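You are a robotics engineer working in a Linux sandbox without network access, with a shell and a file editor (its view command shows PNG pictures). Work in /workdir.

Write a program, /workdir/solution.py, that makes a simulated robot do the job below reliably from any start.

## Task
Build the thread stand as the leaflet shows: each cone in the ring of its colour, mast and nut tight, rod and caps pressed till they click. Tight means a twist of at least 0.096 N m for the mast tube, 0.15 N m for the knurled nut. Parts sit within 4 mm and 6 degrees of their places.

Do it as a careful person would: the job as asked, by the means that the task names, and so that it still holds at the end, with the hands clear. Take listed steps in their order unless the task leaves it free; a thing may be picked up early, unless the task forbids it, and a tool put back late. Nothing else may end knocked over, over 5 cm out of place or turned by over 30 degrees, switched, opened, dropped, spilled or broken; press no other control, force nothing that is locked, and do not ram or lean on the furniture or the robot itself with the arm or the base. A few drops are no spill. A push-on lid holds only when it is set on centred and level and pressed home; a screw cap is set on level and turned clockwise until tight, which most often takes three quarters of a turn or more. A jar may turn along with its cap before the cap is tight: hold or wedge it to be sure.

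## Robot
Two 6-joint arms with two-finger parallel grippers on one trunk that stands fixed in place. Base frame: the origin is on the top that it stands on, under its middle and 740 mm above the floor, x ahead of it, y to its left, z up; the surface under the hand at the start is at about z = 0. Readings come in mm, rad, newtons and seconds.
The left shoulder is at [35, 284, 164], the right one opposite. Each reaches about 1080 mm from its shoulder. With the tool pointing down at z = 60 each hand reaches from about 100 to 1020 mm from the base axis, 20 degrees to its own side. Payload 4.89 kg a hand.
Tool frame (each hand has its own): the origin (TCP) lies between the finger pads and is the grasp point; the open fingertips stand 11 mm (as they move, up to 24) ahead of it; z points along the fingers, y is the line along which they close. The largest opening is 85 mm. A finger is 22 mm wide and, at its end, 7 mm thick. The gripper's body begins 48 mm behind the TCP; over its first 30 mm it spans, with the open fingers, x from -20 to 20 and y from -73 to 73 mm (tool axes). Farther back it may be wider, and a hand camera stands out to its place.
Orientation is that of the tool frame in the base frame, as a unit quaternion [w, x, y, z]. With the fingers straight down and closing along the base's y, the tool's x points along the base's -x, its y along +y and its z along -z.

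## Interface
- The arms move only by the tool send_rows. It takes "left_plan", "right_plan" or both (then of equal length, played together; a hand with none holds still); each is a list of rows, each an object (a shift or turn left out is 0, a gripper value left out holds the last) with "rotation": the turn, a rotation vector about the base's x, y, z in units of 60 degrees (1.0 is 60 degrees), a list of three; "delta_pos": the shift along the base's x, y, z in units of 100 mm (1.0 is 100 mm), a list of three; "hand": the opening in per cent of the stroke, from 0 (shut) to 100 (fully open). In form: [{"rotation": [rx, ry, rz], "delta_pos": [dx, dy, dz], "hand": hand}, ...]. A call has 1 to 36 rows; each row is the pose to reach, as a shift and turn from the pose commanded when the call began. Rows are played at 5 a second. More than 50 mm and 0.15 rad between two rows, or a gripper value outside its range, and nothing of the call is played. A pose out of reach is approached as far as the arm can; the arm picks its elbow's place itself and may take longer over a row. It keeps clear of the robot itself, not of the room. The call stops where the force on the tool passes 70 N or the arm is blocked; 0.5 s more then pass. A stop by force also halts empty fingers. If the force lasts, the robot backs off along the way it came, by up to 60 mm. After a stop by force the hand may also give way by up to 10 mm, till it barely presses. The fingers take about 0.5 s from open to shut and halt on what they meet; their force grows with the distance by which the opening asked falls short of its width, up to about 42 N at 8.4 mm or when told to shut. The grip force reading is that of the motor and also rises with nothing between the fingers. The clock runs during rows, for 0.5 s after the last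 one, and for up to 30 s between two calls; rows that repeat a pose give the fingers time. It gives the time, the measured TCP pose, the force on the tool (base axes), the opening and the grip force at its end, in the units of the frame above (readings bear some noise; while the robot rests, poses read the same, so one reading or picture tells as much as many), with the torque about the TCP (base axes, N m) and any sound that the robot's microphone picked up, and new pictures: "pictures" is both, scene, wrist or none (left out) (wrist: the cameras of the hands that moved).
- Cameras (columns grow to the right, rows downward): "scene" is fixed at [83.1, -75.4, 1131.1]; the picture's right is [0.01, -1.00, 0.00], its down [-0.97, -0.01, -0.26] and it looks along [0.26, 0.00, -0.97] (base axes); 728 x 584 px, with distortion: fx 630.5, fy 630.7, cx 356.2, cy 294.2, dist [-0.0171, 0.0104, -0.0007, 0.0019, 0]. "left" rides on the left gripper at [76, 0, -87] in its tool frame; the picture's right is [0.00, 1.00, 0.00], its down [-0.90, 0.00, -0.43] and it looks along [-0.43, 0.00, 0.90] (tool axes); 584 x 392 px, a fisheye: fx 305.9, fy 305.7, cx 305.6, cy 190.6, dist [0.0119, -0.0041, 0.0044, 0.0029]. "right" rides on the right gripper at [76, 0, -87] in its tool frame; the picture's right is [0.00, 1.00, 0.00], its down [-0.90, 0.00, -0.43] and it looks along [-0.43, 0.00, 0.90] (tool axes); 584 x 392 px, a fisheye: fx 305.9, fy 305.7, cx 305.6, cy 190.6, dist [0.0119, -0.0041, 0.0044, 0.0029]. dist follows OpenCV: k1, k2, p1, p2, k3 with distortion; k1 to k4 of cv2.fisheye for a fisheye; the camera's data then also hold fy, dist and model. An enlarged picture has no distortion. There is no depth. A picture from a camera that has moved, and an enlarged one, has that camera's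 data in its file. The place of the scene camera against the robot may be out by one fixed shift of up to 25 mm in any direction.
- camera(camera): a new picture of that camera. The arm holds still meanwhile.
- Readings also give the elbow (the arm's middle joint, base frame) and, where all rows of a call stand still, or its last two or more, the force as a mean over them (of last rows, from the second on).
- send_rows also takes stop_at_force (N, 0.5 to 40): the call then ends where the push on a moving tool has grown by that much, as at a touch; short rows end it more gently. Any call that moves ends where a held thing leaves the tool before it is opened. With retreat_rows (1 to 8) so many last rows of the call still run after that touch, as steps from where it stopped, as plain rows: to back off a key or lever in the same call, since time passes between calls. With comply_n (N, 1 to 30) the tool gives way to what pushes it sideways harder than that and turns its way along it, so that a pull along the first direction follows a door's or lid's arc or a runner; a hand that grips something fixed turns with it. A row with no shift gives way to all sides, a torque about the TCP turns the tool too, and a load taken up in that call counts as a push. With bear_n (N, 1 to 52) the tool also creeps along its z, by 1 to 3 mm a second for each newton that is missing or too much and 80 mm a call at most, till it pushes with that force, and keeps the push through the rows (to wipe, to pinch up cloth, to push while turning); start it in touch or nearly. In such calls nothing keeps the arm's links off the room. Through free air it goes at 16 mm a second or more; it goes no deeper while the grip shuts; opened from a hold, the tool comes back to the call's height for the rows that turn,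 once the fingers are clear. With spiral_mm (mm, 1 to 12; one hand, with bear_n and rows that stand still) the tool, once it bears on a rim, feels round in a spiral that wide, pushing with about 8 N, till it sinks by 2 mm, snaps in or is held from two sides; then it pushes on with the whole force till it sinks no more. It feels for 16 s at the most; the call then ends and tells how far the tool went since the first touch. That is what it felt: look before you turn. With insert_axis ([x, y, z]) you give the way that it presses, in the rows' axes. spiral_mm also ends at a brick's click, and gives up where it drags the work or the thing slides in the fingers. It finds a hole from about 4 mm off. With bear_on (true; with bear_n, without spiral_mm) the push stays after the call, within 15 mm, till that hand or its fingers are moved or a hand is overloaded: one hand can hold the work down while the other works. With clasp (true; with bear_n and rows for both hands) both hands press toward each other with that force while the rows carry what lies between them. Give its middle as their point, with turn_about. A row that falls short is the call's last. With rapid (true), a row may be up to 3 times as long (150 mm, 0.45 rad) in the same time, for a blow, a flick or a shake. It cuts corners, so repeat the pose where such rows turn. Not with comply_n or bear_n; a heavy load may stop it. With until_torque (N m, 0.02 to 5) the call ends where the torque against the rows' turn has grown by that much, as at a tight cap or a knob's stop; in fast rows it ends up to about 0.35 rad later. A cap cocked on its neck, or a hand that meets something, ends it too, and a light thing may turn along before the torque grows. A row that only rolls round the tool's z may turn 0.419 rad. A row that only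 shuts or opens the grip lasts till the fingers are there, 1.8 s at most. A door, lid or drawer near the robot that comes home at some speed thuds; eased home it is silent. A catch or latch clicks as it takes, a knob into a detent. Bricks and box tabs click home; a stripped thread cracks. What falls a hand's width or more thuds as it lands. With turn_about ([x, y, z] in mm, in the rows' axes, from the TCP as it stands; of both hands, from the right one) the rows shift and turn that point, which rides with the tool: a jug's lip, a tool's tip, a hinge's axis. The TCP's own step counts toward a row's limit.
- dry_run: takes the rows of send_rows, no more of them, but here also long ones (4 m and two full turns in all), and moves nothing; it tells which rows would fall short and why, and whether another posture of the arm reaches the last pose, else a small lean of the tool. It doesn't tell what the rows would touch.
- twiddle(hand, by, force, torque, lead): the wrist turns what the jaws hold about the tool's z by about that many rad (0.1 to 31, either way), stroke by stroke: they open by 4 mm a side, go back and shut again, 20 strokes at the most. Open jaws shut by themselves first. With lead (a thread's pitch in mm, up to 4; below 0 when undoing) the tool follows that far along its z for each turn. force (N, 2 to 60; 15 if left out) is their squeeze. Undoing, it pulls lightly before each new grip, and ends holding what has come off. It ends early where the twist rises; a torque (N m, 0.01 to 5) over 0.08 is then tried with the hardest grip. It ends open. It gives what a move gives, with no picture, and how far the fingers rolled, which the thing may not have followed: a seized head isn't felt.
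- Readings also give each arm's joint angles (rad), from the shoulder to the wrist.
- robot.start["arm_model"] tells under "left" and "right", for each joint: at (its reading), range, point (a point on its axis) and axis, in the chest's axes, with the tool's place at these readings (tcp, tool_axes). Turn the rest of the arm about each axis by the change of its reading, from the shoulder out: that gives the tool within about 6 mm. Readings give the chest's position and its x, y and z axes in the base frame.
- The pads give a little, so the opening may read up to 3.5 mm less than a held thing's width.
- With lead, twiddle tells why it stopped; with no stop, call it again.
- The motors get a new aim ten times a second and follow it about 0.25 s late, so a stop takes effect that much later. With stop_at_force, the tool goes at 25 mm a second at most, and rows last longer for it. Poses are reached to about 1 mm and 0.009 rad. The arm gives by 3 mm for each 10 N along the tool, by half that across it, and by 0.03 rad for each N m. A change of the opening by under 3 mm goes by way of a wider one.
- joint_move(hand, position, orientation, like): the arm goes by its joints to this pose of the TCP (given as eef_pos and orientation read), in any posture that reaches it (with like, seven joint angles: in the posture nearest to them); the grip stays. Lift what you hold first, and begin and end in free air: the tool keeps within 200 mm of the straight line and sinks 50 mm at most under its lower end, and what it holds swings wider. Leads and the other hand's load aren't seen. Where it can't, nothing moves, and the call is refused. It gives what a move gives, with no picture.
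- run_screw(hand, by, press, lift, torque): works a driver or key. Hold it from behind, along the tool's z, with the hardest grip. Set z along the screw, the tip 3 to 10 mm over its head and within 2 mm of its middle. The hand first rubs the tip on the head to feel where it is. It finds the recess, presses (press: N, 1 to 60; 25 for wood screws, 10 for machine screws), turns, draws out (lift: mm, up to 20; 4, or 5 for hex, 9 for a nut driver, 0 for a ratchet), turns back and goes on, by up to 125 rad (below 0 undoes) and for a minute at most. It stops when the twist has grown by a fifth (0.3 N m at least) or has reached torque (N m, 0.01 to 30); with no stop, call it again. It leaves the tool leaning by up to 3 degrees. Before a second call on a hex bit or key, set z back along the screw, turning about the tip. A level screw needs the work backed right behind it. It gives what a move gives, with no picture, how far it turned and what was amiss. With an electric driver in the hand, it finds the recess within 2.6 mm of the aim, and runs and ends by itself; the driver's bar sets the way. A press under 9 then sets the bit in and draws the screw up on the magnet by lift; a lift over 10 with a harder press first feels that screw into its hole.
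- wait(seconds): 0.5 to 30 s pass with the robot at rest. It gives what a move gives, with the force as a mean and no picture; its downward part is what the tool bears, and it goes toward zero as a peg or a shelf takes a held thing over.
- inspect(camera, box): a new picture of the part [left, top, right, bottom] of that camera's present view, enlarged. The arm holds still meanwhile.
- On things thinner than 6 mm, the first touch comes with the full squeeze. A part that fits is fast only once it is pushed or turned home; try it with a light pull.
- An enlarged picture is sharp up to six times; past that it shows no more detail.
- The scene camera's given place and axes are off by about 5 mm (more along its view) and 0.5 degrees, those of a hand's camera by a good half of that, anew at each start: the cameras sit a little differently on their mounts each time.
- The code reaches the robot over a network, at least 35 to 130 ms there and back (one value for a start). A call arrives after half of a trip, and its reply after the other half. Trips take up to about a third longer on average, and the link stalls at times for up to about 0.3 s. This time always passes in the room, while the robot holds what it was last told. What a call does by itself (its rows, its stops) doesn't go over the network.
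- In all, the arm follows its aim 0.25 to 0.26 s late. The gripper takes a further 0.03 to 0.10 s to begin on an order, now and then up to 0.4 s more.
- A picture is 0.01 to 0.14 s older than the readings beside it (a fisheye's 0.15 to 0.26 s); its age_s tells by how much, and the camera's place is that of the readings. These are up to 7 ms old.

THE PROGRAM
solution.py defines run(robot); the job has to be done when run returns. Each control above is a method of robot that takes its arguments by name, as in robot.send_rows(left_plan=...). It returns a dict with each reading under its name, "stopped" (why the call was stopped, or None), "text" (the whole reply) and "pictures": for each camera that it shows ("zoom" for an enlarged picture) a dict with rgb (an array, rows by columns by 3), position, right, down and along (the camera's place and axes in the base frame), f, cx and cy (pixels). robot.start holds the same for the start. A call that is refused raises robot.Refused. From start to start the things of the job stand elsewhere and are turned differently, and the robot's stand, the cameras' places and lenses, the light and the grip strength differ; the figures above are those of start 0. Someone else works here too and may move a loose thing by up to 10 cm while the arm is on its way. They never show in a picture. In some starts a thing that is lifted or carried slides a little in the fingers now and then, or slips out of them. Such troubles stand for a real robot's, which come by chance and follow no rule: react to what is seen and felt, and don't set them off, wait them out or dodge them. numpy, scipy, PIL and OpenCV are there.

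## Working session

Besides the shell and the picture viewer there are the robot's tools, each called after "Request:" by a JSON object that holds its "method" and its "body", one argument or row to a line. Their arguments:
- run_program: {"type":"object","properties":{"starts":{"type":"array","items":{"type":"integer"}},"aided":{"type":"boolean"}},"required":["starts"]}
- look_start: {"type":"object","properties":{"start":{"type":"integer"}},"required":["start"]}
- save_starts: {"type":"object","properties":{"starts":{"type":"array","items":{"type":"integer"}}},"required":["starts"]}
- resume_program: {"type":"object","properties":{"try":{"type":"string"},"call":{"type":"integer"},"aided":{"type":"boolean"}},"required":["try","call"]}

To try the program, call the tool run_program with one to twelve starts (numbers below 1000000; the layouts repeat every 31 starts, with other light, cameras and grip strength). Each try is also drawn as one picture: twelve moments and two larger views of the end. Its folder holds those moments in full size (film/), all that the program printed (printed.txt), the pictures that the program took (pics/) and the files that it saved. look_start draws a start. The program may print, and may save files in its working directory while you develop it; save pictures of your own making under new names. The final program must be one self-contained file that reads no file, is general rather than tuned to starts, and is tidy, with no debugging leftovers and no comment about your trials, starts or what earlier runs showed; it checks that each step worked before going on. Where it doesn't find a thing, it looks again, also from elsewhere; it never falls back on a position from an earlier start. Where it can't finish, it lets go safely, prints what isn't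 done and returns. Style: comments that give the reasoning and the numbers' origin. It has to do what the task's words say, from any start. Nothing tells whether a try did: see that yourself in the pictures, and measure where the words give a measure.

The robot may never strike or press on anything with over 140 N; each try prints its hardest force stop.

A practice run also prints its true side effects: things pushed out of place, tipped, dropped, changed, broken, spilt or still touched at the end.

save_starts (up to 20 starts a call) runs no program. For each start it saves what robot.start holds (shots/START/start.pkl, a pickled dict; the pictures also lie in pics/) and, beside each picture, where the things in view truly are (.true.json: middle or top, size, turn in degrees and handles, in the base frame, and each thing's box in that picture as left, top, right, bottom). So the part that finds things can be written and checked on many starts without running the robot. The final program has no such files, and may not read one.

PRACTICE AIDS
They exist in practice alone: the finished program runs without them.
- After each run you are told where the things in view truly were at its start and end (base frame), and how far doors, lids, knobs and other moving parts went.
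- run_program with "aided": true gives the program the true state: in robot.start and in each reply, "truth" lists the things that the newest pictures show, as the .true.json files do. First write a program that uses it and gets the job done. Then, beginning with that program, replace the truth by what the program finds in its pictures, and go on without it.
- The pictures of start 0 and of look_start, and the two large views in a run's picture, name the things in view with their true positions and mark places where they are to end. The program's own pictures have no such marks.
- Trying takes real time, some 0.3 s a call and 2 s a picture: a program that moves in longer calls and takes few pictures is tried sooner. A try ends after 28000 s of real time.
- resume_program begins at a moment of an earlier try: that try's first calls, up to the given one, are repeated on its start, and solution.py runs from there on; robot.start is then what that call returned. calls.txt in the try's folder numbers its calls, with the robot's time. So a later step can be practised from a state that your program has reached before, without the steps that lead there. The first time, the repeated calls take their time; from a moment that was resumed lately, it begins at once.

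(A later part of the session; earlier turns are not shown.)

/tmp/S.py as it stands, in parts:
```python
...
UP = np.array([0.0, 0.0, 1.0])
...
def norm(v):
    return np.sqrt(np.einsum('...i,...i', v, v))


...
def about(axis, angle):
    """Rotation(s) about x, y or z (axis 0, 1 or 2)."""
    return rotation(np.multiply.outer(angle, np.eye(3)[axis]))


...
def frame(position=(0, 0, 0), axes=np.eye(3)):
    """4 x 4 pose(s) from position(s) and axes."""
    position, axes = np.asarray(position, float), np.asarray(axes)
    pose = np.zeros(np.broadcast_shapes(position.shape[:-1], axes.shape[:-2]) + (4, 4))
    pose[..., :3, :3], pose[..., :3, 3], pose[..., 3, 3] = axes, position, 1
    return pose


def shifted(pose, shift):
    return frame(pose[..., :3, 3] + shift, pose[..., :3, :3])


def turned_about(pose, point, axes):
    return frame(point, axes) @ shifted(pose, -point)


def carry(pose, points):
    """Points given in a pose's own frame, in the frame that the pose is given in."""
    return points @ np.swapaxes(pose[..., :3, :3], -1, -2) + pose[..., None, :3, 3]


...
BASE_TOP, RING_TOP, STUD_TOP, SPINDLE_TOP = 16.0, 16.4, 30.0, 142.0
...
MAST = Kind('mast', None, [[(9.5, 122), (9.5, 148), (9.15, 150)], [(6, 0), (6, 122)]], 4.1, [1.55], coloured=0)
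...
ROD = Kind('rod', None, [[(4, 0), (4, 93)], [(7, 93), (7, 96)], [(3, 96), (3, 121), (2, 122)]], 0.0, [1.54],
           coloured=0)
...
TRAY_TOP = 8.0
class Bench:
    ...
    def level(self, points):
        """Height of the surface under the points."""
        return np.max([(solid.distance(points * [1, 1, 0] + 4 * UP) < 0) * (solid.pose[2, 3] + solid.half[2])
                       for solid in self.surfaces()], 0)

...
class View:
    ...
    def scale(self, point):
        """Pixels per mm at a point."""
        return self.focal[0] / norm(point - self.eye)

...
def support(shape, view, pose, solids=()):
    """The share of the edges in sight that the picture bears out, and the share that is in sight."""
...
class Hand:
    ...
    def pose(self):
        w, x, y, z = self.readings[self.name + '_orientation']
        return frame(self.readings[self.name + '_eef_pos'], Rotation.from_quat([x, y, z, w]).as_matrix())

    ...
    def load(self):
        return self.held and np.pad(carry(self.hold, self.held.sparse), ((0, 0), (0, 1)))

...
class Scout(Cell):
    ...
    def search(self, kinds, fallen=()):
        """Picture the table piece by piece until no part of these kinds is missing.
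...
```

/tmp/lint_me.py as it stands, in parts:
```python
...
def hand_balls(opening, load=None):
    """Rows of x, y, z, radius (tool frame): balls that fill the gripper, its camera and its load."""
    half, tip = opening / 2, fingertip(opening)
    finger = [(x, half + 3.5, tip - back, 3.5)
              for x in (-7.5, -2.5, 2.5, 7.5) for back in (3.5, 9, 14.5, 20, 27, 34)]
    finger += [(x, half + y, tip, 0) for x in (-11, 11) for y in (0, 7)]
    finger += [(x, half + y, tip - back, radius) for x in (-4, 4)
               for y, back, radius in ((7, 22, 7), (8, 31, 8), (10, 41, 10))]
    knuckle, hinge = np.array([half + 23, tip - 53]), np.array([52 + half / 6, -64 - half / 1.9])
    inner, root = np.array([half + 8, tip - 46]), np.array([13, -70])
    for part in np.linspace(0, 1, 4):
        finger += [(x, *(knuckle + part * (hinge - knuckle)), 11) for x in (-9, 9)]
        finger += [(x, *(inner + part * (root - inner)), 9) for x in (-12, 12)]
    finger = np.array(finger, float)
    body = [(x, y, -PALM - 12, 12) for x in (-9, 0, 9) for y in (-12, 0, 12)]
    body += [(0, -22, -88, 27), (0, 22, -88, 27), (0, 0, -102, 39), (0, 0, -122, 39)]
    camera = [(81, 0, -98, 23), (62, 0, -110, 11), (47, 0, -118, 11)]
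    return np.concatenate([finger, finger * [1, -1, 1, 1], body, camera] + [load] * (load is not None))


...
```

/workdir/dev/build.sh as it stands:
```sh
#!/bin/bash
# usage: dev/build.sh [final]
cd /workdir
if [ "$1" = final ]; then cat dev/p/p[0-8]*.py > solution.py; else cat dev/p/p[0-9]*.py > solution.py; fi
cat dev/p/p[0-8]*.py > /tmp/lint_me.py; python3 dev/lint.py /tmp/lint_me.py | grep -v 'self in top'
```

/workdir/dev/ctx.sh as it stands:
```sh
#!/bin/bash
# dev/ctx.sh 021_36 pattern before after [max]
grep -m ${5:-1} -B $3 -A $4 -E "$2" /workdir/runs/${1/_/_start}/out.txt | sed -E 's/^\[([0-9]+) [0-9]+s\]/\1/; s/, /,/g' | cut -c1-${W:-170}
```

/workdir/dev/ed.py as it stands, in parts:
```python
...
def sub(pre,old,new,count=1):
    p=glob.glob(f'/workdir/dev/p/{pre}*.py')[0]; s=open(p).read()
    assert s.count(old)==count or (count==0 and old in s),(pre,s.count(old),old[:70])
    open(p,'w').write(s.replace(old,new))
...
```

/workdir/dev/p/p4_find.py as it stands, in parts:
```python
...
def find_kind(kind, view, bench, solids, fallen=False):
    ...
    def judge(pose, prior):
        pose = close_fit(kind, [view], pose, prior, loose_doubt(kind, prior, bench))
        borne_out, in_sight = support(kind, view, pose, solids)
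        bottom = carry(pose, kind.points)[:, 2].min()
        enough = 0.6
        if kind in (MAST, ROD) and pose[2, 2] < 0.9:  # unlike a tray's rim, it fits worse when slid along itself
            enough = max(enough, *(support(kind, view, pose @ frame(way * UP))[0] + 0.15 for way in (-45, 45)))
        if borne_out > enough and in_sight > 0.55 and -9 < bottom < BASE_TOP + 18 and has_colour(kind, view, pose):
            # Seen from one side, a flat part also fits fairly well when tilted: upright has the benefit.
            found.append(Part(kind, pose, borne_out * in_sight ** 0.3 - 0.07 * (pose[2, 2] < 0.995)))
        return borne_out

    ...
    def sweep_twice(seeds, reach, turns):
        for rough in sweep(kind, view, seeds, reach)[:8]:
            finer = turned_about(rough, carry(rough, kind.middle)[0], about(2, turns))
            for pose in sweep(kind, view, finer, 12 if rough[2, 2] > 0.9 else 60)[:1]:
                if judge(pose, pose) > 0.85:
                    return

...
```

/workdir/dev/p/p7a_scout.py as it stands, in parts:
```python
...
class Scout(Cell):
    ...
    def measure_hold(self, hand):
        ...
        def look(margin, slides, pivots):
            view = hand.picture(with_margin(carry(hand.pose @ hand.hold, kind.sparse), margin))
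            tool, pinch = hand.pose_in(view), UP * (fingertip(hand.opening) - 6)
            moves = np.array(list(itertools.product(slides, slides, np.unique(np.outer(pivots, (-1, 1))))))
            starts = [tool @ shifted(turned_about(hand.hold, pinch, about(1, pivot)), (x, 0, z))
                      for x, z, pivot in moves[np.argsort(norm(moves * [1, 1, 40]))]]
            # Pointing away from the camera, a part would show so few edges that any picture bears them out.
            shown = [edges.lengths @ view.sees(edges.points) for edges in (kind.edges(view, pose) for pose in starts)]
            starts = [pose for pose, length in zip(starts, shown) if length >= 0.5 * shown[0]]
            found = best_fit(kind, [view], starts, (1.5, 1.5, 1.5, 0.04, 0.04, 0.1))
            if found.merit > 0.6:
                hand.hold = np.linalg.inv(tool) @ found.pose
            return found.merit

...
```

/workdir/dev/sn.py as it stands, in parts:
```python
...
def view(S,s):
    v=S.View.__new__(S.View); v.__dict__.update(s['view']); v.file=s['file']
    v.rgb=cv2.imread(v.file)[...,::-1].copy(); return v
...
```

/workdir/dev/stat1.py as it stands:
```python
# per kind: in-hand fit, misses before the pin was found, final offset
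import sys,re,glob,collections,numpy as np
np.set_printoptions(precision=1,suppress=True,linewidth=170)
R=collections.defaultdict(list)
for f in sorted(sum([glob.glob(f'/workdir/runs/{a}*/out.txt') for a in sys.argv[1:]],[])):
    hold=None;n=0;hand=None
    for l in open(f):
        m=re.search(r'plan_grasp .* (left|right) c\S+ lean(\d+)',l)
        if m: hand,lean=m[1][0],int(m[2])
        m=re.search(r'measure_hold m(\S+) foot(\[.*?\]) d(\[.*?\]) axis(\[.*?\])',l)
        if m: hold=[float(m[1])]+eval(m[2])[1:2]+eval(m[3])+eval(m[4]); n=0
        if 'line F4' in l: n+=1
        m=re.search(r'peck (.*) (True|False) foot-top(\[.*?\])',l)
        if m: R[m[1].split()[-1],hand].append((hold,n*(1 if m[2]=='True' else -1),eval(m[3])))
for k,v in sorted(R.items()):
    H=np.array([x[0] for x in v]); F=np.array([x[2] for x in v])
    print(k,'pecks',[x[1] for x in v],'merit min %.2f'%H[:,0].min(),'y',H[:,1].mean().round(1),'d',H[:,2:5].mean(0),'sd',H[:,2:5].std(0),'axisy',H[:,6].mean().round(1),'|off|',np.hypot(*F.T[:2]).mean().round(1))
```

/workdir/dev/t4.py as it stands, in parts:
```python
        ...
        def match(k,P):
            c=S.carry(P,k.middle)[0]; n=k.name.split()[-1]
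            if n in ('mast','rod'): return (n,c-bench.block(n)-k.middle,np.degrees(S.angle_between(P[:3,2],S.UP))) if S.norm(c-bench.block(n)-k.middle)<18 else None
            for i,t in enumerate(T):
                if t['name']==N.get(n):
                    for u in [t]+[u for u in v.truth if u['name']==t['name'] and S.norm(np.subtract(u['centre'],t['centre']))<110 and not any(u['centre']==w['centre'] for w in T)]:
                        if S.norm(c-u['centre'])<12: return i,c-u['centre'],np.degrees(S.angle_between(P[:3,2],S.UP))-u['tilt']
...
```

```bash
cd /workdir && cat dev/ed.py && cat > /tmp/e.py <<'EOF'
import sys; sys.path.insert(0,'/workdir/dev')
from ed import *
sub('p1', """    body += [(0, -22, -88, 27), (0, 22, -88, 27), (0, 0, -102, 39), (0, 0, -122, 39)]
""", """    body += [(0, -22, -88, 27), (0, 22, -88, 27), (0, 0, -102, 39), (0, 0, -122, 39)]
    body += [(-38, y, -98, 19) for y in (-14, 14)]
""")
sub('p7a', "length >= 0.5 * shown[0]", "length >= 0.6 * shown[0]")
sub('p4', """        enough = 0.6
        if kind in (MAST, ROD) and pose[2, 2] < 0.9:  # unlike a tray's rim, it fits worse when slid along itself
            enough = max(enough, *(support(kind, view, pose @ frame(way * UP))[0] + 0.15 for way in (-45, 45)))
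""", """        enough = 0.6
        if kind in (MAST, ROD) and pose[2, 2] < 0.9:
            # From afar it shows but faintly. Unlike a tray's rim, it fits worse when slid along itself.
            enough = max(0.6 if view.scale(pose[:3, 3]) > 1.6 else 0.42,
                         *(support(kind, view, pose @ frame(way * UP))[0] + 0.15 for way in (-45, 45)))
""")
sub('p4', """            finer = turned_about(rough, carry(rough, kind.middle)[0], about(2, turns))
""", """            middle = carry(rough, kind.middle)[0]
            if bench.level(middle) == BASE_TOP:  # the seeds lie lower than that
                rough = shifted(rough, (view.eye - middle) * (BASE_TOP - TRAY_TOP / 2) / (view.eye - middle)[2])
            finer = turned_about(rough, carry(rough, kind.middle)[0], about(2, turns))
""")
EOF
python3 /tmp/e.py; dev/build.sh; W=170 dev/ctx.sh 023_47 "no hand can get" 8 3 2;  W=170 dev/ctx.sh 023_90 "cannot get at" 8 3 1
```

```text
# sub(file_prefix, old, new): exact, unique replacement in dev/p
import glob
def sub(pre,old,new,count=1):
    p=glob.glob(f'/workdir/dev/p/{pre}*.py')[0]; s=open(p).read()
    assert s.count(old)==count or (count==0 and old in s),(pre,s.count(old),old[:70])
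    open(p,'w').write(s.replace(old,new))
def cut(pre,start,end,new):
    p=glob.glob(f'/workdir/dev/p/{pre}*.py')[0]; s=open(p).read(); assert s.count(start)==1,(pre,start)
    i=s.index(start); j=s.index(end,i+1) if end else len(s)
    open(p,'w').write(s[:i]+new+s[j:])
long lines: []
326 plan_grasp None 
326 plan_grasp None 
326 plan_grasp None 
326 plan_grasp None 
326 plan_grasp None 
326 plan_grasp None 
326 plan_grasp None 
326 plan_grasp None 
setback: no hand can get at the pad
330 take_in nut[212,294,8] t15 m0.89; purple cone[443,285,58] t1 m0.82; red cone[457,427,62] t0 m0.79; holder[253,-24,27] t1 m0.68 (cpu 5)
335 take_in red cone[457,428,58] t1 m0.85; yellow cone[565,592,50] t0 m0.80; pad[377,567,6] t12 m0.68; pad[542,331,27] t92 m0.56 
335 search missing [] (cpu 8)
--
385 plan_grasp None 
385 plan_grasp None 
385 plan_grasp None 
385 plan_grasp None 
385 plan_grasp None 
385 plan_grasp None 
385 plan_grasp None 
385 plan_grasp None 
setback: no hand can get at the pad
385 plan_grasp pad left c40 lean9 open75 direct=True 
391 take_in pad[381,568,13] t13 m0.71 
391 plan_grasp pad left c9 lean13 open75 direct=True 
481 inspect_seat pad[222,141,23] t0 m0.90 m0.90 d[0.8,-0.2,0.7] yaw0.7 
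pad is in place
481 plan_grasp None 
481 plan_grasp None 
481 plan_grasp pad right c47 lean16 open75 direct=True 
481 plan_grasp pad right c47 lean16 open75 direct=True 
488 take_in pad[205,442,19] t7 m0.82 
488 plan_grasp None 
setback: the right hand cannot get at the pad
488 plan_grasp None 
488 plan_grasp None 
488 plan_grasp None 
```

```bash
cd /workdir && grep -nE 'take_in|setback|in place|plan_grasp [a-z]|close_on|set_down|pin_down' runs/023_start47/out.txt | sed -n 8,42p | cut -c1-260; echo; grep -E 'take_in|setback|in place|plan_grasp [a-z]|close_on|set_down|pin_down' runs/023_start90/out.txt | awk '/^\[48[0-9]/,/holder is in/' | head -20 | cut -c1-200
```

```text
14:[89 119s] take_in holder[146, 44, 19] t0 m0.86; nut[218, 294, 10] t0 m0.85; pad[320, 279, 14] t3 m0.73; pad[225, 416, 12] t11 m0.72 
15:[97 134s] take_in cap[349, -403, 9] t1 m0.93; cap[379, -232, 17] t1 m0.93; cap[162, -333, 9] t1 m0.93; holder[253, -24, 27] t0 m0.91; cap[122, -242, 9] t1 m0.87; holder[277, -130, 27] t0 m0.87; guide[448, -88, 13] t1 m0.86 
16:[102 141s] take_in cap[379, -232, 17] t1 m0.92; guide[447, -88, 14] t1 m0.88; holder[685, -163, 19] t0 m0.87; mast[467, -266, 83] t0 m0.85; rod[466, -195, 69] t1 m0.83; cap[349, -403, 9] t1 m0.74 
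18:[102 141s] plan_grasp mast right c2 lean0 open38 direct=True 
19:[107 147s] take_in cap[379, -232, 17] t1 m0.94; holder[686, -163, 19] t0 m0.88; mast[469, -266, 83] t1 m0.86; rod[468, -196, 69] t1 m0.80 
20:[107 147s] plan_grasp mast right c1 lean1 open38 direct=True 
21:[111 151s] pin_down mast[468, -266, 82] t0 m0.87 d[-0.8, -0.1, -0.6] 
22:[111 151s] plan_grasp mast right c0 lean0 open38 direct=True 
24:[117 160s] close_on mast w18.6 off[0.6, 0.6, 0.5] F[-0.3, -1.0, -0.6] 
27:[126 168s] measure_pin place 4 d[0.0, 0.0, 0.0] 
38:mast is in place
39:[144 289s] plan_grasp pad left c4 lean0 open75 direct=True 
40:[151 300s] take_in pad[320, 279, 14] t5 m0.79; nut[214, 294, 10] t1 m0.62 
41:[151 300s] plan_grasp pad left c1 lean5 open75 direct=True 
42:[156 305s] pin_down pad[320, 279, 14] t0 m0.83 d[0.2, 0.1, 0.4] 
43:[156 305s] plan_grasp pad left c0 lean0 open75 direct=True 
45:[162 315s] close_on pad w56.1 off[-1.9, 0.2, 0.4] F[0.2, 0.3, 0.3] 
48:[171 322s] measure_pin place 1 d[-0.1, 0.1, 0.1] 
56:pad is in place
64:[186 342s] plan_grasp pad right c50 lean9 open75 direct=True 
65:[194 367s] take_in pad[222, 413, 15] t5 m0.79; teal cone[176, 497, 50] t0 m0.69 
66:[194 367s] plan_grasp pad right c27 lean11 open75 direct=True 
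67:[199 374s] pin_down pad[222, 413, 14] t0 m0.83 d[0.3, 0.0, -0.6] 
68:[199 374s] plan_grasp pad right c17 lean0 open75 direct=True 
70:[202 376s] plan_grasp pad right c22 lean0 open75 direct=True 
72:[210 389s] close_on pad w55.7 off[-1.0, 2.1, -1.2] F[-0.1, 0.1, -0.9] 
75:[220 397s] measure_pin place 0 d[-0.1, -0.0, 0.0] 
83:[244 421s] measure_pin place 3 d[-0.1, -0.0, 0.1] 
90:pad is in place
91:[256 437s] plan_grasp pad left c8 lean6 open75 direct=True 
92:[263 449s] take_in pad[607, 426, 6] t0 m0.85 
93:[263 449s] plan_grasp pad left c1 lean0 open75 direct=True 
94:[268 455s] pin_down pad[607, 426, 7] t0 m0.89 d[0.1, -0.0, 0.6] 
95:[268 455s] plan_grasp pad left c0 lean0 open75 direct=True 
97:[274 465s] close_on pad w53.0 off[0.5, 0.3, -0.0] F[0.5, -0.2, 0.4] 

[481 621s] plan_grasp pad right c47 lean16 open75 direct=True 
[481 621s] plan_grasp pad right c47 lean16 open75 direct=True 
[488 636s] take_in pad[205, 442, 19] t7 m0.82 
setback: the right hand cannot get at the pad
[488 636s] plan_grasp pad right c61 lean10 open65 direct=True 
[488 636s] plan_grasp pad right c49 lean9 open75 direct=True 
[495 650s] take_in pad[205, 442, 19] t8 m0.83; teal cone[189, 538, 58] t0 m0.72 
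[495 650s] plan_grasp pad right c35 lean8 open75 direct=True 
[499 654s] pin_down pad[206, 442, 17] t0 m0.89 d[0.3, 0.0, -1.9] 
[499 654s] plan_grasp pad right c34 lean0 open75 direct=True 
[506 670s] close_on pad w53.8 off[-0.5, 0.2, 0.1] F[-0.2, 0.1, -0.2] 
[517 676s] measure_pin place 3 d[-0.0, -0.1, 0.1] 
[541 700s] measure_pin place 3 d[-0.2, -0.0, 0.1] 
[590 746s] measure_pin place 3 d[-0.2, -0.0, 0.1] 
pad is in place
[604 762s] plan_grasp pad left c8 lean1 open75 direct=True 
[610 773s] take_in pad[356, 698, 6] t0 m0.98 
[610 773s] plan_grasp pad left c1 lean0 open75 direct=True 
[615 778s] pin_down pad[356, 698, 7] t0 m0.94 d[-0.3, 0.2, 0.5] 
[615 778s] plan_grasp pad left c0 lean0 open75 direct=True 
```

```bash
cd /workdir && python3 dev/stat1.py 023 2>&1 | tail -22 | cut -c1-220; awk '/^\[506 /,/^\[604 /' runs/023_start90/out.txt | cut -c1-130 | sed 's/^\[[0-9]* [0-9]*s\] //' | head -40
```

```text
('cap', 'l') pecks [1, 1, 1, 1, 1, 1, 1, 1] merit min 0.85 y -0.0 d [ 0.1 -0.   0.3] sd [0.2 0.2 0.5] axisy 0.4 |off| 0.4
('cap', 'r') pecks [1, 1, 1, 1, 1, 1, 1, 1, 2, 1, 1, 1, 1, 2, 1, 1, 4, 1, 1, 1, 2, 1, 1, 1, 1, 1, 1, 1, 1, 1, 1, 1, 1, -4, 8, 1, 1, 1, 1, 1, 1] merit min 0.81 y -0.2 d [-0.3 -0.2 -0.1] sd [0.6 1.  0.6] axisy 0.1 |off| 0.
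('cone', 'l') pecks [1, 1, 1, 1, 1, 1, 1, 1, 1, 1, 1, 1, 1, 1, 1, 1, 1, 1, 1, 1, 1, 1, 1, 1, 1, 1, 1, 1, 1, 1, 1, 1, 1, 1, 1, 1, 1] merit min 0.81 y -0.2 d [ 0.1 -0.2  0.2] sd [0.3 0.3 0.5] axisy 0.1 |off| 0.7
('cone', 'r') pecks [1, 1, 1, 1, 1, 1, 1, 1, 1, 1, 1] merit min 0.84 y 0.1 d [-0.   0.1  0. ] sd [0.7 0.8 0.4] axisy -0.1 |off| 0.6
('guide', 'l') pecks [1] merit min 0.94 y -0.3 d [ 0.6 -0.3 -0.1] sd [0. 0. 0.] axisy -0.6 |off| 0.1
('guide', 'r') pecks [1, 1, 1, 1, 1, 1, 1, 1] merit min 0.86 y -0.3 d [ 0.4 -0.2 -0.5] sd [0.7 0.8 0.4] axisy 0.6 |off| 0.6
('holder', 'l') pecks [1, 1, 1, 1, 2, 1] merit min 0.94 y -0.2 d [-0.1 -0.2  0.1] sd [0.2 0.1 0.3] axisy 0.2 |off| 0.6
('holder', 'r') pecks [1, 1, 1, 1, 1, 3, 1, 1, 1, 1, 1, 1, 1, 1, 1, 1, 2, 1, 1, 1, 1, -4, 5, 1, 1, 1, 2, 2, 3, 1, 1, 1, 3, 1, 1, 1, 1, 1, 1, 1, -4, 1, 1, 1] merit min 0.82 y -0.2 d [-0.  -0.2  0.1] sd [0.8 0.8 0.9] axisy
('mast', 'r') pecks [2, 2, 2, 2, 2, 2, 3, 4, 2, 5, -5, -11, -17, -5, -11, 4, 2] merit min 0.79 y 0.2 d [ 1.3  0.1 -0.6] sd [1.5 0.7 1.1] axisy -0.2 |off| 1.8
('nut', 'l') pecks [2, 2, 2, 2, 2, 2, 2, 2] merit min 0.89 y -0.2 d [-0.1 -0.2 -0.2] sd [0.4 0.3 0.7] axisy 0.5 |off| 0.5
('nut', 'r') pecks [3] merit min 0.94 y 0.1 d [0.6 0.1 0.7] sd [0. 0. 0.] axisy -0.9 |off| 0.9
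('pad', 'l') pecks [2, 1, 1, 1, 1, 1, 1, 1, 1, 1, 1, 1, 1, 1, 1, 1, 1, 1, 1, 1, 1, 1, 1, 1, 1, 1, 1, 1, 1, 1, 1, 1, 1, 2, 1, -4, 1, 1, 1] merit min 0.79 y -0.1 d [-0.  -0.1 -0.2] sd [0.6 0.3 1.2] axisy 0.2 |off| 0.6
('pad', 'r') pecks [1, -4, 1, 1, 1, 1, 1, 1, 1, -4, -10, 1, 1] merit min 0.86 y -0.3 d [-0.3 -0.2 -0.4] sd [1.  0.7 0.8] axisy -1.0 |off| 0.9
('rod', 'l') pecks [2] merit min 0.93 y -0.3 d [-0.6 -0.3 -0.1] sd [0. 0. 0.] axisy 0.0 |off| 0.6
('rod', 'r') pecks [2, 2, 2, 2, -5, 2, -5, -11, 3, 2, -5, 2, 5, 2] merit min 0.82 y -0.0 d [ 0.5  0.  -0. ] sd [1.4 0.9 0.3] axisy 0.1 |off| 1.0
close_on pad w53.8 off[-0.5, 0.2, 0.1] F[-0.2, 0.1, -0.2] 
measure_hold m0.86 foot[-2.9, -0.5, 22.9] d[-3.4, -0.5, 0.8] axis[-0.2, -1.2] 
fit_base 1v s0.97 d[0.9, -0.5, 1.1] 
measure_pin place 3 d[-0.0, -0.1, 0.1] 
line F4 touch short[-0.5, -0.4, 12.3] F[0.9, -0.3, -0.3] foot z143.4 w53.8 
line F4 touch short[0.2, -0.2, 12.1] F[-0.7, -0.1, 0.4] foot z143.2 w53.8 
line F4 touch short[0.0, 0.6, 10.6] F[0.6, 0.8, 0.3] foot z141.7 w53.8 
line F4 touch short[-0.4, -0.1, 12.2] F[0.2, 0.7, 0.1] foot z143.3 w53.8 
peck pad False foot-top[1.0, 0.1, 5.3] 
measure_hold m0.89 foot[-2.9, -0.5, 22.9] d[0.0, -0.0, 0.0] axis[-0.3, -1.2] 
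fit_base 1v s0.98 d[-0.2, -0.1, 0.1] 
measure_pin place 3 d[-0.2, -0.0, 0.1] 
line F4 touch short[-0.0, 1.2, 10.2] F[0.0, 4.1, -1.1] foot z141.4 w53.8 
line F4 touch short[0.1, 1.3, 10.1] F[-1.0, 4.2, -1.4] foot z141.3 w53.8 
line F4 touch short[-0.7, -0.0, 12.1] F[-0.3, 0.0, 1.2] foot z143.3 w53.8 
line F4 touch short[0.2, 0.9, 11.4] F[-1.0, 0.3, -0.2] foot z142.6 w53.8 
line F4 touch short[-0.6, 0.1, 12.0] F[-0.4, 0.4, 0.7] foot z143.2 w53.8 
line F4 touch short[-0.3, -0.3, 12.2] F[0.1, -0.4, 0.9] foot z143.4 w53.8 
line F4 touch short[0.6, -0.3, 11.0] F[0.8, 0.2, 0.3] foot z142.2 w53.8 
line F4 touch short[0.6, -1.0, 12.1] F[-0.7, 0.3, 0.2] foot z143.3 w53.8 
line F4 touch short[-0.6, -0.3, 12.3] F[-0.4, -0.2, -0.6] foot z143.5 w53.8 
line F4 touch short[-0.5, 0.6, 12.1] F[-0.9, -0.6, 0.0] foot z143.3 w53.8 
peck pad False foot-top[-1.9, -1.1, 5.5] 
measure_hold m0.89 foot[-2.9, -0.6, 22.9] d[0.0, -0.0, 0.0] axis[-0.4, -1.1] 
fit_base 1v s0.98 d[0.4, -0.2, -0.1] 
measure_pin place 3 d[-0.2, -0.0, 0.1] 
line F4 free short[-0.2, 1.2, 0.6] F[-0.3, 0.4, -0.4] foot z131.8 w53.8 
peck pad True foot-top[-0.2, 1.2, -11.4] 
line F5 touch short[0.0, 1.1, 50.1] F[0.0, 1.0, 0.5] foot z126.2 w53.8 
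line F8 free short[0.3, 1.2, -0.1] F[-1.4, 2.2, 2.5] foot z76.0 w53.8 
fit_base 1v s0.98 d[0.4, -0.2, -0.3] 
fit_base 1v s0.97 d[-0.4, -0.1, 0.3] 
```

```bash
cd /workdir && cat > /tmp/pk.py <<'EOF'
import sys,re,glob,numpy as np
sys.path.insert(0,'/workdir/dev')
import pickle
def many(f):
    f=open(f,'rb'); o=[]
    while True:
        try: o.append(pickle.load(f))
        except Exception: return o
for d in sorted(glob.glob(f'/workdir/runs/{sys.argv[1]}_*')):
    calls={c[0]:c for c in many(d+'/calls.pkl')}
    seq=[]
    for l in open(d+'/out.txt'):
        m=re.match(r'\[(\d+) \d+s\] line F4 (\w+) short(\[.*?\]) F(\[.*?\]) foot z([\d.]+)',l)
        if m:
            n=int(m[1]); c=calls[n]; h='left' if 'left_plan' in c[2] else 'right'
            seq.append((n,np.array(c[3][h+'_eef_pos']),np.array(c[3][h+'_ft_force']),np.array(c[3][h+'_moment']),float(m[5]),h,c[3][h+'_orientation']))
        m=re.search(r'peck (.*) (True|False)',l)
        if m and m[2]=='True':
            if len(seq)>=int(sys.argv[2]):
                from scipy.spatial.transform import Rotation as R
                w,x,y,z=seq[-1][6]; A=R.from_quat([x,y,z,w]).as_matrix(); ex=A[:2,0]/np.linalg.norm(A[:2,0]); B=np.array([ex,[-ex[1],ex[0]]])
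                print(d[-2:],m[1],seq[0][5],seq[0][0])
                print('   '+' '.join(f"({','.join(f'{v:.1f}' for v in B@(s[1]-seq[-1][1])[:2])}|z{s[1][2]-seq[0][1][2]:.1f}"+(f"|F{','.join(f'{v:.0f}' for v in B@s[2][:2])}" if np.linalg.norm(s[2][:2])>1.6 else '')+')' for s in seq[:-1][:26]))
            seq=[]
        if 'close_on' in l: seq=[]
EOF
python3 /tmp/pk.py 023 5; grep -h 'fit_base 4v' runs/023_start*/out.txt | cut -c1-130
```

```text
47 pad right 224
   (-92.4,25.1|z0.0) (-92.5,24.0|z0.1) (-91.2,23.4|z1.6) (-92.1,22.8|z1.5)
51 rod right 801
   (2.0,-4.5|z0.0) (2.0,0.5|z-0.4) (0.7,0.2|z-0.3) (1.0,-0.1|z-0.4) (-1.0,-0.2|z0.0) (-0.1,-4.2|z-0.1)
52 rod right 883
   (-1.4,-4.8|z0.0) (-0.7,-0.2|z-0.1) (0.6,-2.0|z0.0) (0.8,-0.1|z0.0) (-1.4,-1.9|z-0.2) (-1.0,-3.5|z-0.2) (-0.6,-0.0|z-0.4) (0.0,0.4|z-0.3) (-0.6,1.9|z-0.3) (0.7,0.2|z-0.3) (-1.9,0.4|z-0.3) (0.6,2.0|z-0.3) (-1.0,-1.4|z-0.4) (-2.6,2.4|z-0.3) (1.6,0.1|z-0.4) (-1.2,0.9|z-0.3) (-0.1,-4.9|z-0.6) (1.2,-0.1|z-0.4)
60 holder right 395
   (0.0,-1.1|z0.0) (1.8,-1.6|z2.0) (-0.1,-1.5|z0.8) (0.1,0.1|z-0.3) (0.0,-1.0|z-2.4) (0.9,-1.0|z1.1) (0.8,-2.6|z2.1) (1.5,-1.2|z1.7)
72 rod right 870
   (-2.3,-4.7|z0.0) (-0.6,-1.9|z-0.1) (1.1,-0.7|z-0.1) (0.8,-0.3|z-0.3) (-0.5,-1.5|z-0.1) (-1.7,-5.8|z-0.2)
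86 mast right 125
   (2.3,-4.8|z0.0) (0.2,-0.4|z0.1) (0.5,-0.7|z0.1) (-0.3,1.5|z0.2)
86 cap right 773
   (-0.2,-1.3|z0.0) (0.7,-1.3|z0.0) (-0.7,-1.6|z-0.5) (0.4,-2.4|z-0.1) (-0.9,-0.7|z-1.6) (-0.4,-0.9|z-2.1|F-2,4) (0.1,-1.9|z-0.1) (-1.5,-1.5|z-1.3|F-0,2) (0.6,-0.9|z-0.6) (-0.8,-3.0|z0.0) (1.0,-2.2|z0.1)
86 rod right 902
   (-0.2,-4.6|z0.0) (0.9,0.7|z0.0) (0.9,-0.4|z-0.1) (1.9,0.3|z-0.2)
90 mast right 124
   (0.6,-3.5|z0.0) (1.9,1.2|z0.0) (1.3,0.3|z-0.1) (1.1,0.3|z0.0) (1.8,-0.0|z-0.2) (1.1,-4.0|z-0.2) (0.8,-0.1|z-0.3) (1.8,-0.4|z-0.2) (1.0,-2.7|z-0.4) (1.7,-1.5|z-0.3) (1.6,2.1|z-0.2) (2.1,0.8|z-0.1) (0.3,-1.2|z-0.3) (3.1,0.1|z-0.1) (1.0,1.0|z-0.2) (-0.3,0.2|z-0.2) (1.8,-4.8|z-0.3) (1.9,-0.3|z-0.4|F2,-0) (1.7,0.1|z-0.3) (3.2,-0.6|z-0.4) (1.3,-1.5|z-0.2) (3.9,1.4|z-0.4) (2.7,1.2|z-0.4) (0.8,1.1|z-0.3) (-0.7,0.2|z-0.4) (2.6,-1.8|z-0.4)
90 pad right 521
   (1.5,0.6|z0.0) (0.8,1.8|z-0.2) (-0.5,0.6|z-1.7) (2.5,1.2|z-0.1) (-0.4,-0.1|z-2.0|F-4,0) (-0.3,0.0|z-2.1|F-4,-1) (1.3,-0.8|z-0.1) (0.4,0.9|z-0.8) (1.7,-0.2|z-0.2) (2.1,0.9|z0.0) (0.6,-1.0|z-1.2) (1.8,2.5|z-0.1) (0.1,-2.7|z0.1) (1.9,-2.1|z-0.1)
93 pad left 206
   (-2.7,0.4|z0.0) (-3.3,-0.6|z-0.2) (-3.1,1.0|z-0.4) (-1.0,-0.0|z-1.1)
93 holder right 386
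   (-1.4,0.1|z0.0|F-0,-2) (0.2,0.6|z2.3) (-0.9,1.6|z1.9) (-0.5,-1.4|z1.8)
[38 56s] fit_base 4v s0.96 d[-0.4, -2.2, -0.5] at [285.4, -74.4, 1.0] corr [0.0, -0.3, 1.0, -0.2, 0.1, -0.6] 
[64 88s] fit_base 4v s0.96 d[1.8, 0.5, 0.2] at [284.4, -74.7, 0.2] corr [-2.3, -2.1, -0.6, -0.4, 0.5, -0.1] 
[41 60s] fit_base 4v s0.96 d[0.2, -2.5, 2.5] at [399.9, 121.2, 1.1] corr [2.6, 2.1, -2.7, -0.1, -0.5, -0.0] 
[67 89s] fit_base 4v s0.94 d[6.0, -0.7, 2.5] at [400.3, 122.1, 0.4] corr [3.3, 4.0, -2.6, -0.3, -0.4, 0.3] 
[37 52s] fit_base 4v s0.94 d[0.1, 0.5, 1.7] at [382.4, 132.2, 1.1] corr [1.8, 0.2, -2.0, -0.0, -0.3, 0.3] 
[60 77s] fit_base 4v s0.90 d[-0.7, 3.2, 2.8] at [382.9, 131.2, 0.7] corr [0.1, 0.6, -3.7, 0.1, 0.2, 0.3] 
[39 53s] fit_base 4v s0.96 d[1.2, 2.5, 2.0] at [266.6, -68.0, 0.5] corr [1.0, 1.3, -2.0, 0.3, 0.2, -0.1] 
[65 83s] fit_base 4v s0.93 d[-0.3, -5.2, -1.7] at [267.3, -67.4, -0.2] corr [-2.0, 0.8, 2.7, -0.2, -0.2, -0.2] 
[38 55s] fit_base 4v s0.96 d[4.4, -3.9, 3.5] at [366.9, -175.5, 0.2] corr [3.1, 2.1, -4.2, -0.3, 0.2, -0.1] 
[63 82s] fit_base 4v s0.95 d[-1.5, 0.9, 3.6] at [367.5, -175.2, -0.4] corr [-0.7, 1.7, -5.4, 0.2, 0.2, 0.0] 
[38 54s] fit_base 4v s0.95 d[-2.6, -3.1, -1.7] at [392.9, -169.6, 1.0] corr [-0.7, 0.3, 2.8, -0.3, -0.2, 0.1] 
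[62 81s] fit_base 4v s0.91 d[-0.4, 1.0, 0.8] at [392.3, -170.4, -0.3] corr [-1.4, 0.2, -1.2, 0.1, 0.2, 0.2] 
[38 54s] fit_base 4v s0.93 d[-2.7, -0.8, 1.5] at [331.5, 37.4, 1.0] corr [0.1, -2.1, -2.2, -0.2, -0.3, -0.0] 
[62 80s] fit_base 4v s0.92 d[-2.0, 0.4, 2.6] at [331.8, 38.4, 0.7] corr [-0.9, 0.1, -3.1, 0.1, 0.0, 0.2] 
[38 51s] fit_base 4v s0.96 d[-1.5, -0.1, 3.8] at [392.5, 57.9, 1.5] corr [-3.0, 1.1, -4.6, 0.1, 0.3, -0.2] 
[61 77s] fit_base 4v s0.94 d[-0.8, -2.8, 0.4] at [393.8, 58.3, 0.5] corr [-4.2, 1.2, -0.0, 0.1, 0.2, 0.1] 
[39 54s] fit_base 4v s0.97 d[2.4, -0.9, -1.5] at [426.4, -161.0, 0.6] corr [3.0, 1.9, 3.2, 0.2, 0.0, -0.2] 
[62 80s] fit_base 4v s0.98 d[-1.7, -1.1, -1.3] at [426.9, -160.2, 0.1] corr [-0.3, -0.3, 1.7, 0.2, 0.0, -0.2] 
[38 52s] fit_base 4v s0.97 d[-0.5, -5.6, -1.6] at [346.7, -64.5, 0.9] corr [-0.7, 4.7, 3.7, 0.1, -0.2, -0.2] 
[62 79s] fit_base 4v s0.95 d[2.3, -0.6, -1.7] at [346.6, -63.5, -0.8] corr [-2.3, -0.2, 2.0, -0.1, 0.4, 0.0] 
[42 56s] fit_base 4v s0.94 d[3.2, 2.6, 0.7] at [269.3, 189.1, 1.0] corr [1.5, 2.5, -0.0, 0.1, 0.2, 0.1] 
[65 79s] fit_base 4v s0.97 d[0.2, -3.9, -4.6] at [268.1, 189.7, -0.1] corr [-1.1, -1.6, 6.7, -0.1, -0.3, 0.2] 
[40 55s] fit_base 4v s0.94 d[-6.1, 2.0, 0.7] at [368.1, -69.2, 1.1] corr [-2.1, -1.4, -1.1, 0.4, -0.2, -0.1] 
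[66 86s] fit_base 4v s0.93 d[-1.5, -0.2, 1.7] at [367.3, -69.7, -1.0] corr [-0.8, -0.1, -3.3, -0.0, -0.1, 0.4] 
```

```bash
cd /workdir && awk '/close_on mast/,/mast is in/' runs/023_start90/out.txt | grep -vE 'line F4' | cut -c1-130 | head -40; echo;  awk '/close_on rod/,/rod is in/' runs/023_start52/out.txt | grep -vE 'line F4' | cut -c1-130 | head -24; echo;  awk '/close_on rod/,/rod is in/' runs/023_start51/out.txt | grep -vE 'line F4' | cut -c1-130 | head -10
```

```text
[110 146s] close_on mast w18.6 off[0.2, 0.3, 1.2] F[-0.8, -0.6, 2.8] 
[119 155s] measure_hold m0.83 foot[36.5, 0.4, 149.1] d[0.7, 0.4, 0.5] axis[-15.9, -0.5] 
[120 155s] fit_base 1v s0.96 d[0.9, -0.8, 1.1] 
[120 155s] measure_pin place 4 d[0.0, 0.0, 0.0] 
[141 177s] peck mast False foot-top[-0.6, -0.8, 4.5] 
[146 181s] measure_hold m0.80 foot[37.6, 0.4, 149.4] d[1.1, 0.0, 0.2] axis[-16.4, -0.6] 
[147 181s] fit_base 1v s0.97 d[0.1, 0.3, -0.0] 
[147 181s] measure_pin place 4 d[0.0, 0.0, 0.0] 
[193 228s] peck mast False foot-top[-0.3, 1.1, 4.0] 
[199 233s] measure_hold m0.82 foot[39.3, 0.2, 148.5] d[1.7, -0.2, -0.8] axis[-17.2, -0.4] 
[200 233s] fit_base 1v s0.96 d[-0.2, -0.2, 0.0] 
[200 233s] measure_pin place 4 d[0.0, 0.0, 0.0] 
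[273 307s] peck mast False foot-top[-2.5, -0.9, 4.0] 
setback: the mast does not go on its pin
[278 312s] measure_hold m0.79 foot[43.4, 0.4, 147.3] d[4.1, 0.1, -1.2] axis[-19.0, -0.5] 
[279 312s] fit_base 1v s0.95 d[-0.1, 0.1, -0.1] 
[279 312s] measure_pin place 4 d[0.0, 0.0, 0.0] 
[301 335s] peck mast False foot-top[-1.2, 0.7, 3.9] 
[307 340s] measure_hold m0.79 foot[45.5, 0.4, 146.2] d[2.2, 0.1, -1.1] axis[-19.8, -0.6] 
[308 340s] fit_base 1v s0.96 d[0.3, 0.2, -0.1] 
[308 340s] measure_pin place 4 d[0.0, 0.0, 0.0] 
[355 388s] peck mast False foot-top[-1.2, -1.1, 4.9] 
[361 393s] measure_hold m0.81 foot[46.9, 0.4, 145.6] d[1.4, -0.0, -0.5] axis[-20.4, -0.5] 
[362 393s] fit_base 1v s0.96 d[-0.2, -0.3, 0.2] 
[362 393s] measure_pin place 4 d[0.0, 0.0, 0.0] 
[379 412s] peck mast True foot-top[-1.3, 2.9, -8.9] 
[380 413s] line F5 touch short[-0.2, 3.2, 6.0] F[-0.4, 3.9, -0.8] foot z22.1 w18.6 
[380 413s] screw False 
[386 418s] fit_base 1v s0.98 d[0.2, 0.3, -0.1] 
[386 418s] inspect_seat mast[269, 189, 95] t0 m0.80 m0.80 d[-0.4, -0.0, 3.5] yaw-3.3 
[389 424s] line F8 free short[0.3, 0.3, -0.1] F[0.1, -1.0, 0.1] 
[391 426s] close_on mast w17.1 off[-0.1, 0.0, 0.1] F[-0.8, -0.1, 0.3] 
[392 427s] line F5 touch short[-0.1, 0.0, 4.5] F[-0.3, 0.0, 0.3] foot z20.5 w17.1 
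[393 466s] twiddle {'fingers rolled': 12.566, 'strokes': 5} z 167.3 M [0.02, 0.04, -0.01]
[394 523s] STOPPED twiddle the twist at the wrist rose to the torque asked for
[394 523s] twiddle {'fingers rolled': 11.903, 'strokes': 6} z 165.2 M [-0.02, 0.03, 0.03]
[394 523s] screw True 
[400 528s] fit_base 1v s0.96 d[0.3, -0.7, -0.1] 
[400 528s] inspect_seat mast[270, 189, 92] t0 m0.86 m0.86 d[-0.0, -0.1, 0.0] yaw0.3 
mast is in place

[869 1226s] close_on rod w5.4 off[-0.8, 0.3, 0.2] F[-0.6, 0.5, 0.7] 
[877 1234s] measure_hold m0.86 foot[-1.3, 1.2, 123.2] d[-1.4, 1.2, -0.8] axis[0.3, 0.0] 
[878 1234s] fit_base 1v s1.00 d[0.1, -0.3, 0.1] 
[879 1234s] measure_pin place 4 d[0.0, 0.2, -0.0] 
[901 1258s] peck rod False foot-top[0.8, 0.4, 6.6] 
[906 1262s] measure_hold m0.93 foot[-0.4, 1.2, 123.1] d[0.9, 0.0, -0.1] axis[-0.2, 0.3] 
[907 1262s] fit_base 1v s1.00 d[-0.1, 0.1, -0.0] 
[908 1262s] measure_pin place 4 d[-0.3, -0.1, -0.0] 
[954 1312s] peck rod False foot-top[-0.6, -0.3, 6.1] 
[959 1315s] measure_hold m0.89 foot[2.4, 1.1, 123.6] d[2.8, -0.1, 0.5] axis[-2.0, 0.3] 
[960 1315s] fit_base 1v s1.00 d[-0.0, 0.0, -0.1] 
[961 1315s] measure_pin place 4 d[0.0, 0.2, -0.0] 
[973 1329s] peck rod True foot-top[-0.0, -0.0, -11.6] 
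[974 1331s] HEARD snap Fz -0.4 -3.6
[974 1331s] line F5 touch short[-0.2, 0.6, 6.4] F[-0.1, -1.1, -3.6] foot z142.9 w5.4 
[978 1336s] press True 
[983 1340s] fit_base 1v s1.00 d[0.1, 0.1, 0.3] 
[983 1340s] inspect_seat rod[393, -170, 203] t0 m0.95 m0.95 d[0.1, -0.0, -0.3] yaw0.3 
rod is in place

[787 1013s] close_on rod w5.3 off[-0.3, -0.2, 0.2] F[0.7, -0.4, 0.5] 
[794 1020s] measure_hold m0.91 foot[-0.8, -0.1, 123.8] d[-0.4, -0.1, -0.1] axis[0.2, 0.3] 
[795 1020s] fit_base 1v s1.00 d[-0.3, 0.1, -0.1] 
[796 1020s] measure_pin place 4 d[0.3, -0.1, 0.0] 
[818 1043s] peck rod False foot-top[-0.0, 1.6, 2.3] 
[824 1047s] measure_hold m0.93 foot[-0.3, -0.0, 123.6] d[0.5, 0.1, -0.2] axis[0.0, 0.3] 
[825 1047s] fit_base 1v s1.00 d[-0.0, 0.3, 0.1] 
[826 1047s] measure_pin place 4 d[0.4, -0.1, 0.0] 
[834 1056s] peck rod True foot-top[-0.1, 1.2, -15.1] 
[835 1058s] HEARD snap Fz 0.3 -1.2
```

```bash
cd /workdir && python3 - <<'EOF'
import pickle
for a,b in ((67,5),(72,10),(86,24)):
    x=pickle.load(open(f'runs/023_start{a}/start.pkl','rb')); y=pickle.load(open(f'shots/{b}/start.pkl','rb'))
    print(x['left_eef_pos'],y['left_eef_pos'], list(x['truth'].keys()) if isinstance(x['truth'],dict) else x['truth'][:1])
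EOF
ls shots/5 shots/5/pics; grep -h 'File "' runs/021_start41/out.txt | head -2; python3 -c "
import json;d=json.load(open('/workdir/shots/5/pics/000_scene.true.json'));print(str(d)[:500])"
```

```text
[603.1, 373.4, 333.8] [619.8, 336.3, 288.0] [{'name': 'thread stand base', 'centre': [393.0, 58.0, 71.0], 'size': [184.0, 184.0, 142.0], 'yaw': -83.0, 'tilt': 0, 'foot_top_z': [0.0, 142.0]}]
[612.3, -36.4, 266.5] [385.6, -46.9, 303.5] [{'name': 'thread stand base', 'centre': [427.0, -160.0, 71.0], 'size': [184.0, 184.0, 142.0], 'yaw': -91.0, 'tilt': 0, 'foot_top_z': [0.0, 142.0]}]
[555.1, 82.6, 351.3] [559.2, 44.9, 341.9] [{'name': 'thread stand base', 'centre': [347.0, -63.0, 71.0], 'size': [184.0, 184.0, 142.0], 'yaw': -89.0, 'tilt': 0, 'foot_top_z': [0.0, 142.0]}]
shots/5:
pics
start.pkl

shots/5/pics:
000_left.json
000_left.png
000_left.true.json
000_right.json
000_right.png
000_right.true.json
000_scene.json
000_scene.png
000_scene.true.json
  File "solution.py", line 2202, in run
  File "solution.py", line 2085, in run
{'time_s': 0.0, 'things': [{'name': 'thread stand base', 'centre': [393.0, 58.0, 71.0], 'size': [184.0, 184.0, 142.0], 'yaw': -83.0, 'tilt': 0, 'foot_top_z': [0.0, 142.0], 'box': [294, 271, 415, 390]}, {'name': 'felt pad', 'centre': [275.0, 242.0, 14.0], 'size': [56.0, 53.0, 12.0], 'yaw': 14.0, 'tilt': 0, 'foot_top_z': [8.0, 20.0], 'box': [221, 325, 253, 357]}, {'name': 'cone holder', 'centre': [333.0, -434.0, 19.0], 'size': [42.0, 42.0, 38.0], 'yaw': 124.0, 'tilt': 0, 'foot_top_z': [0.0, 38.0],
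```

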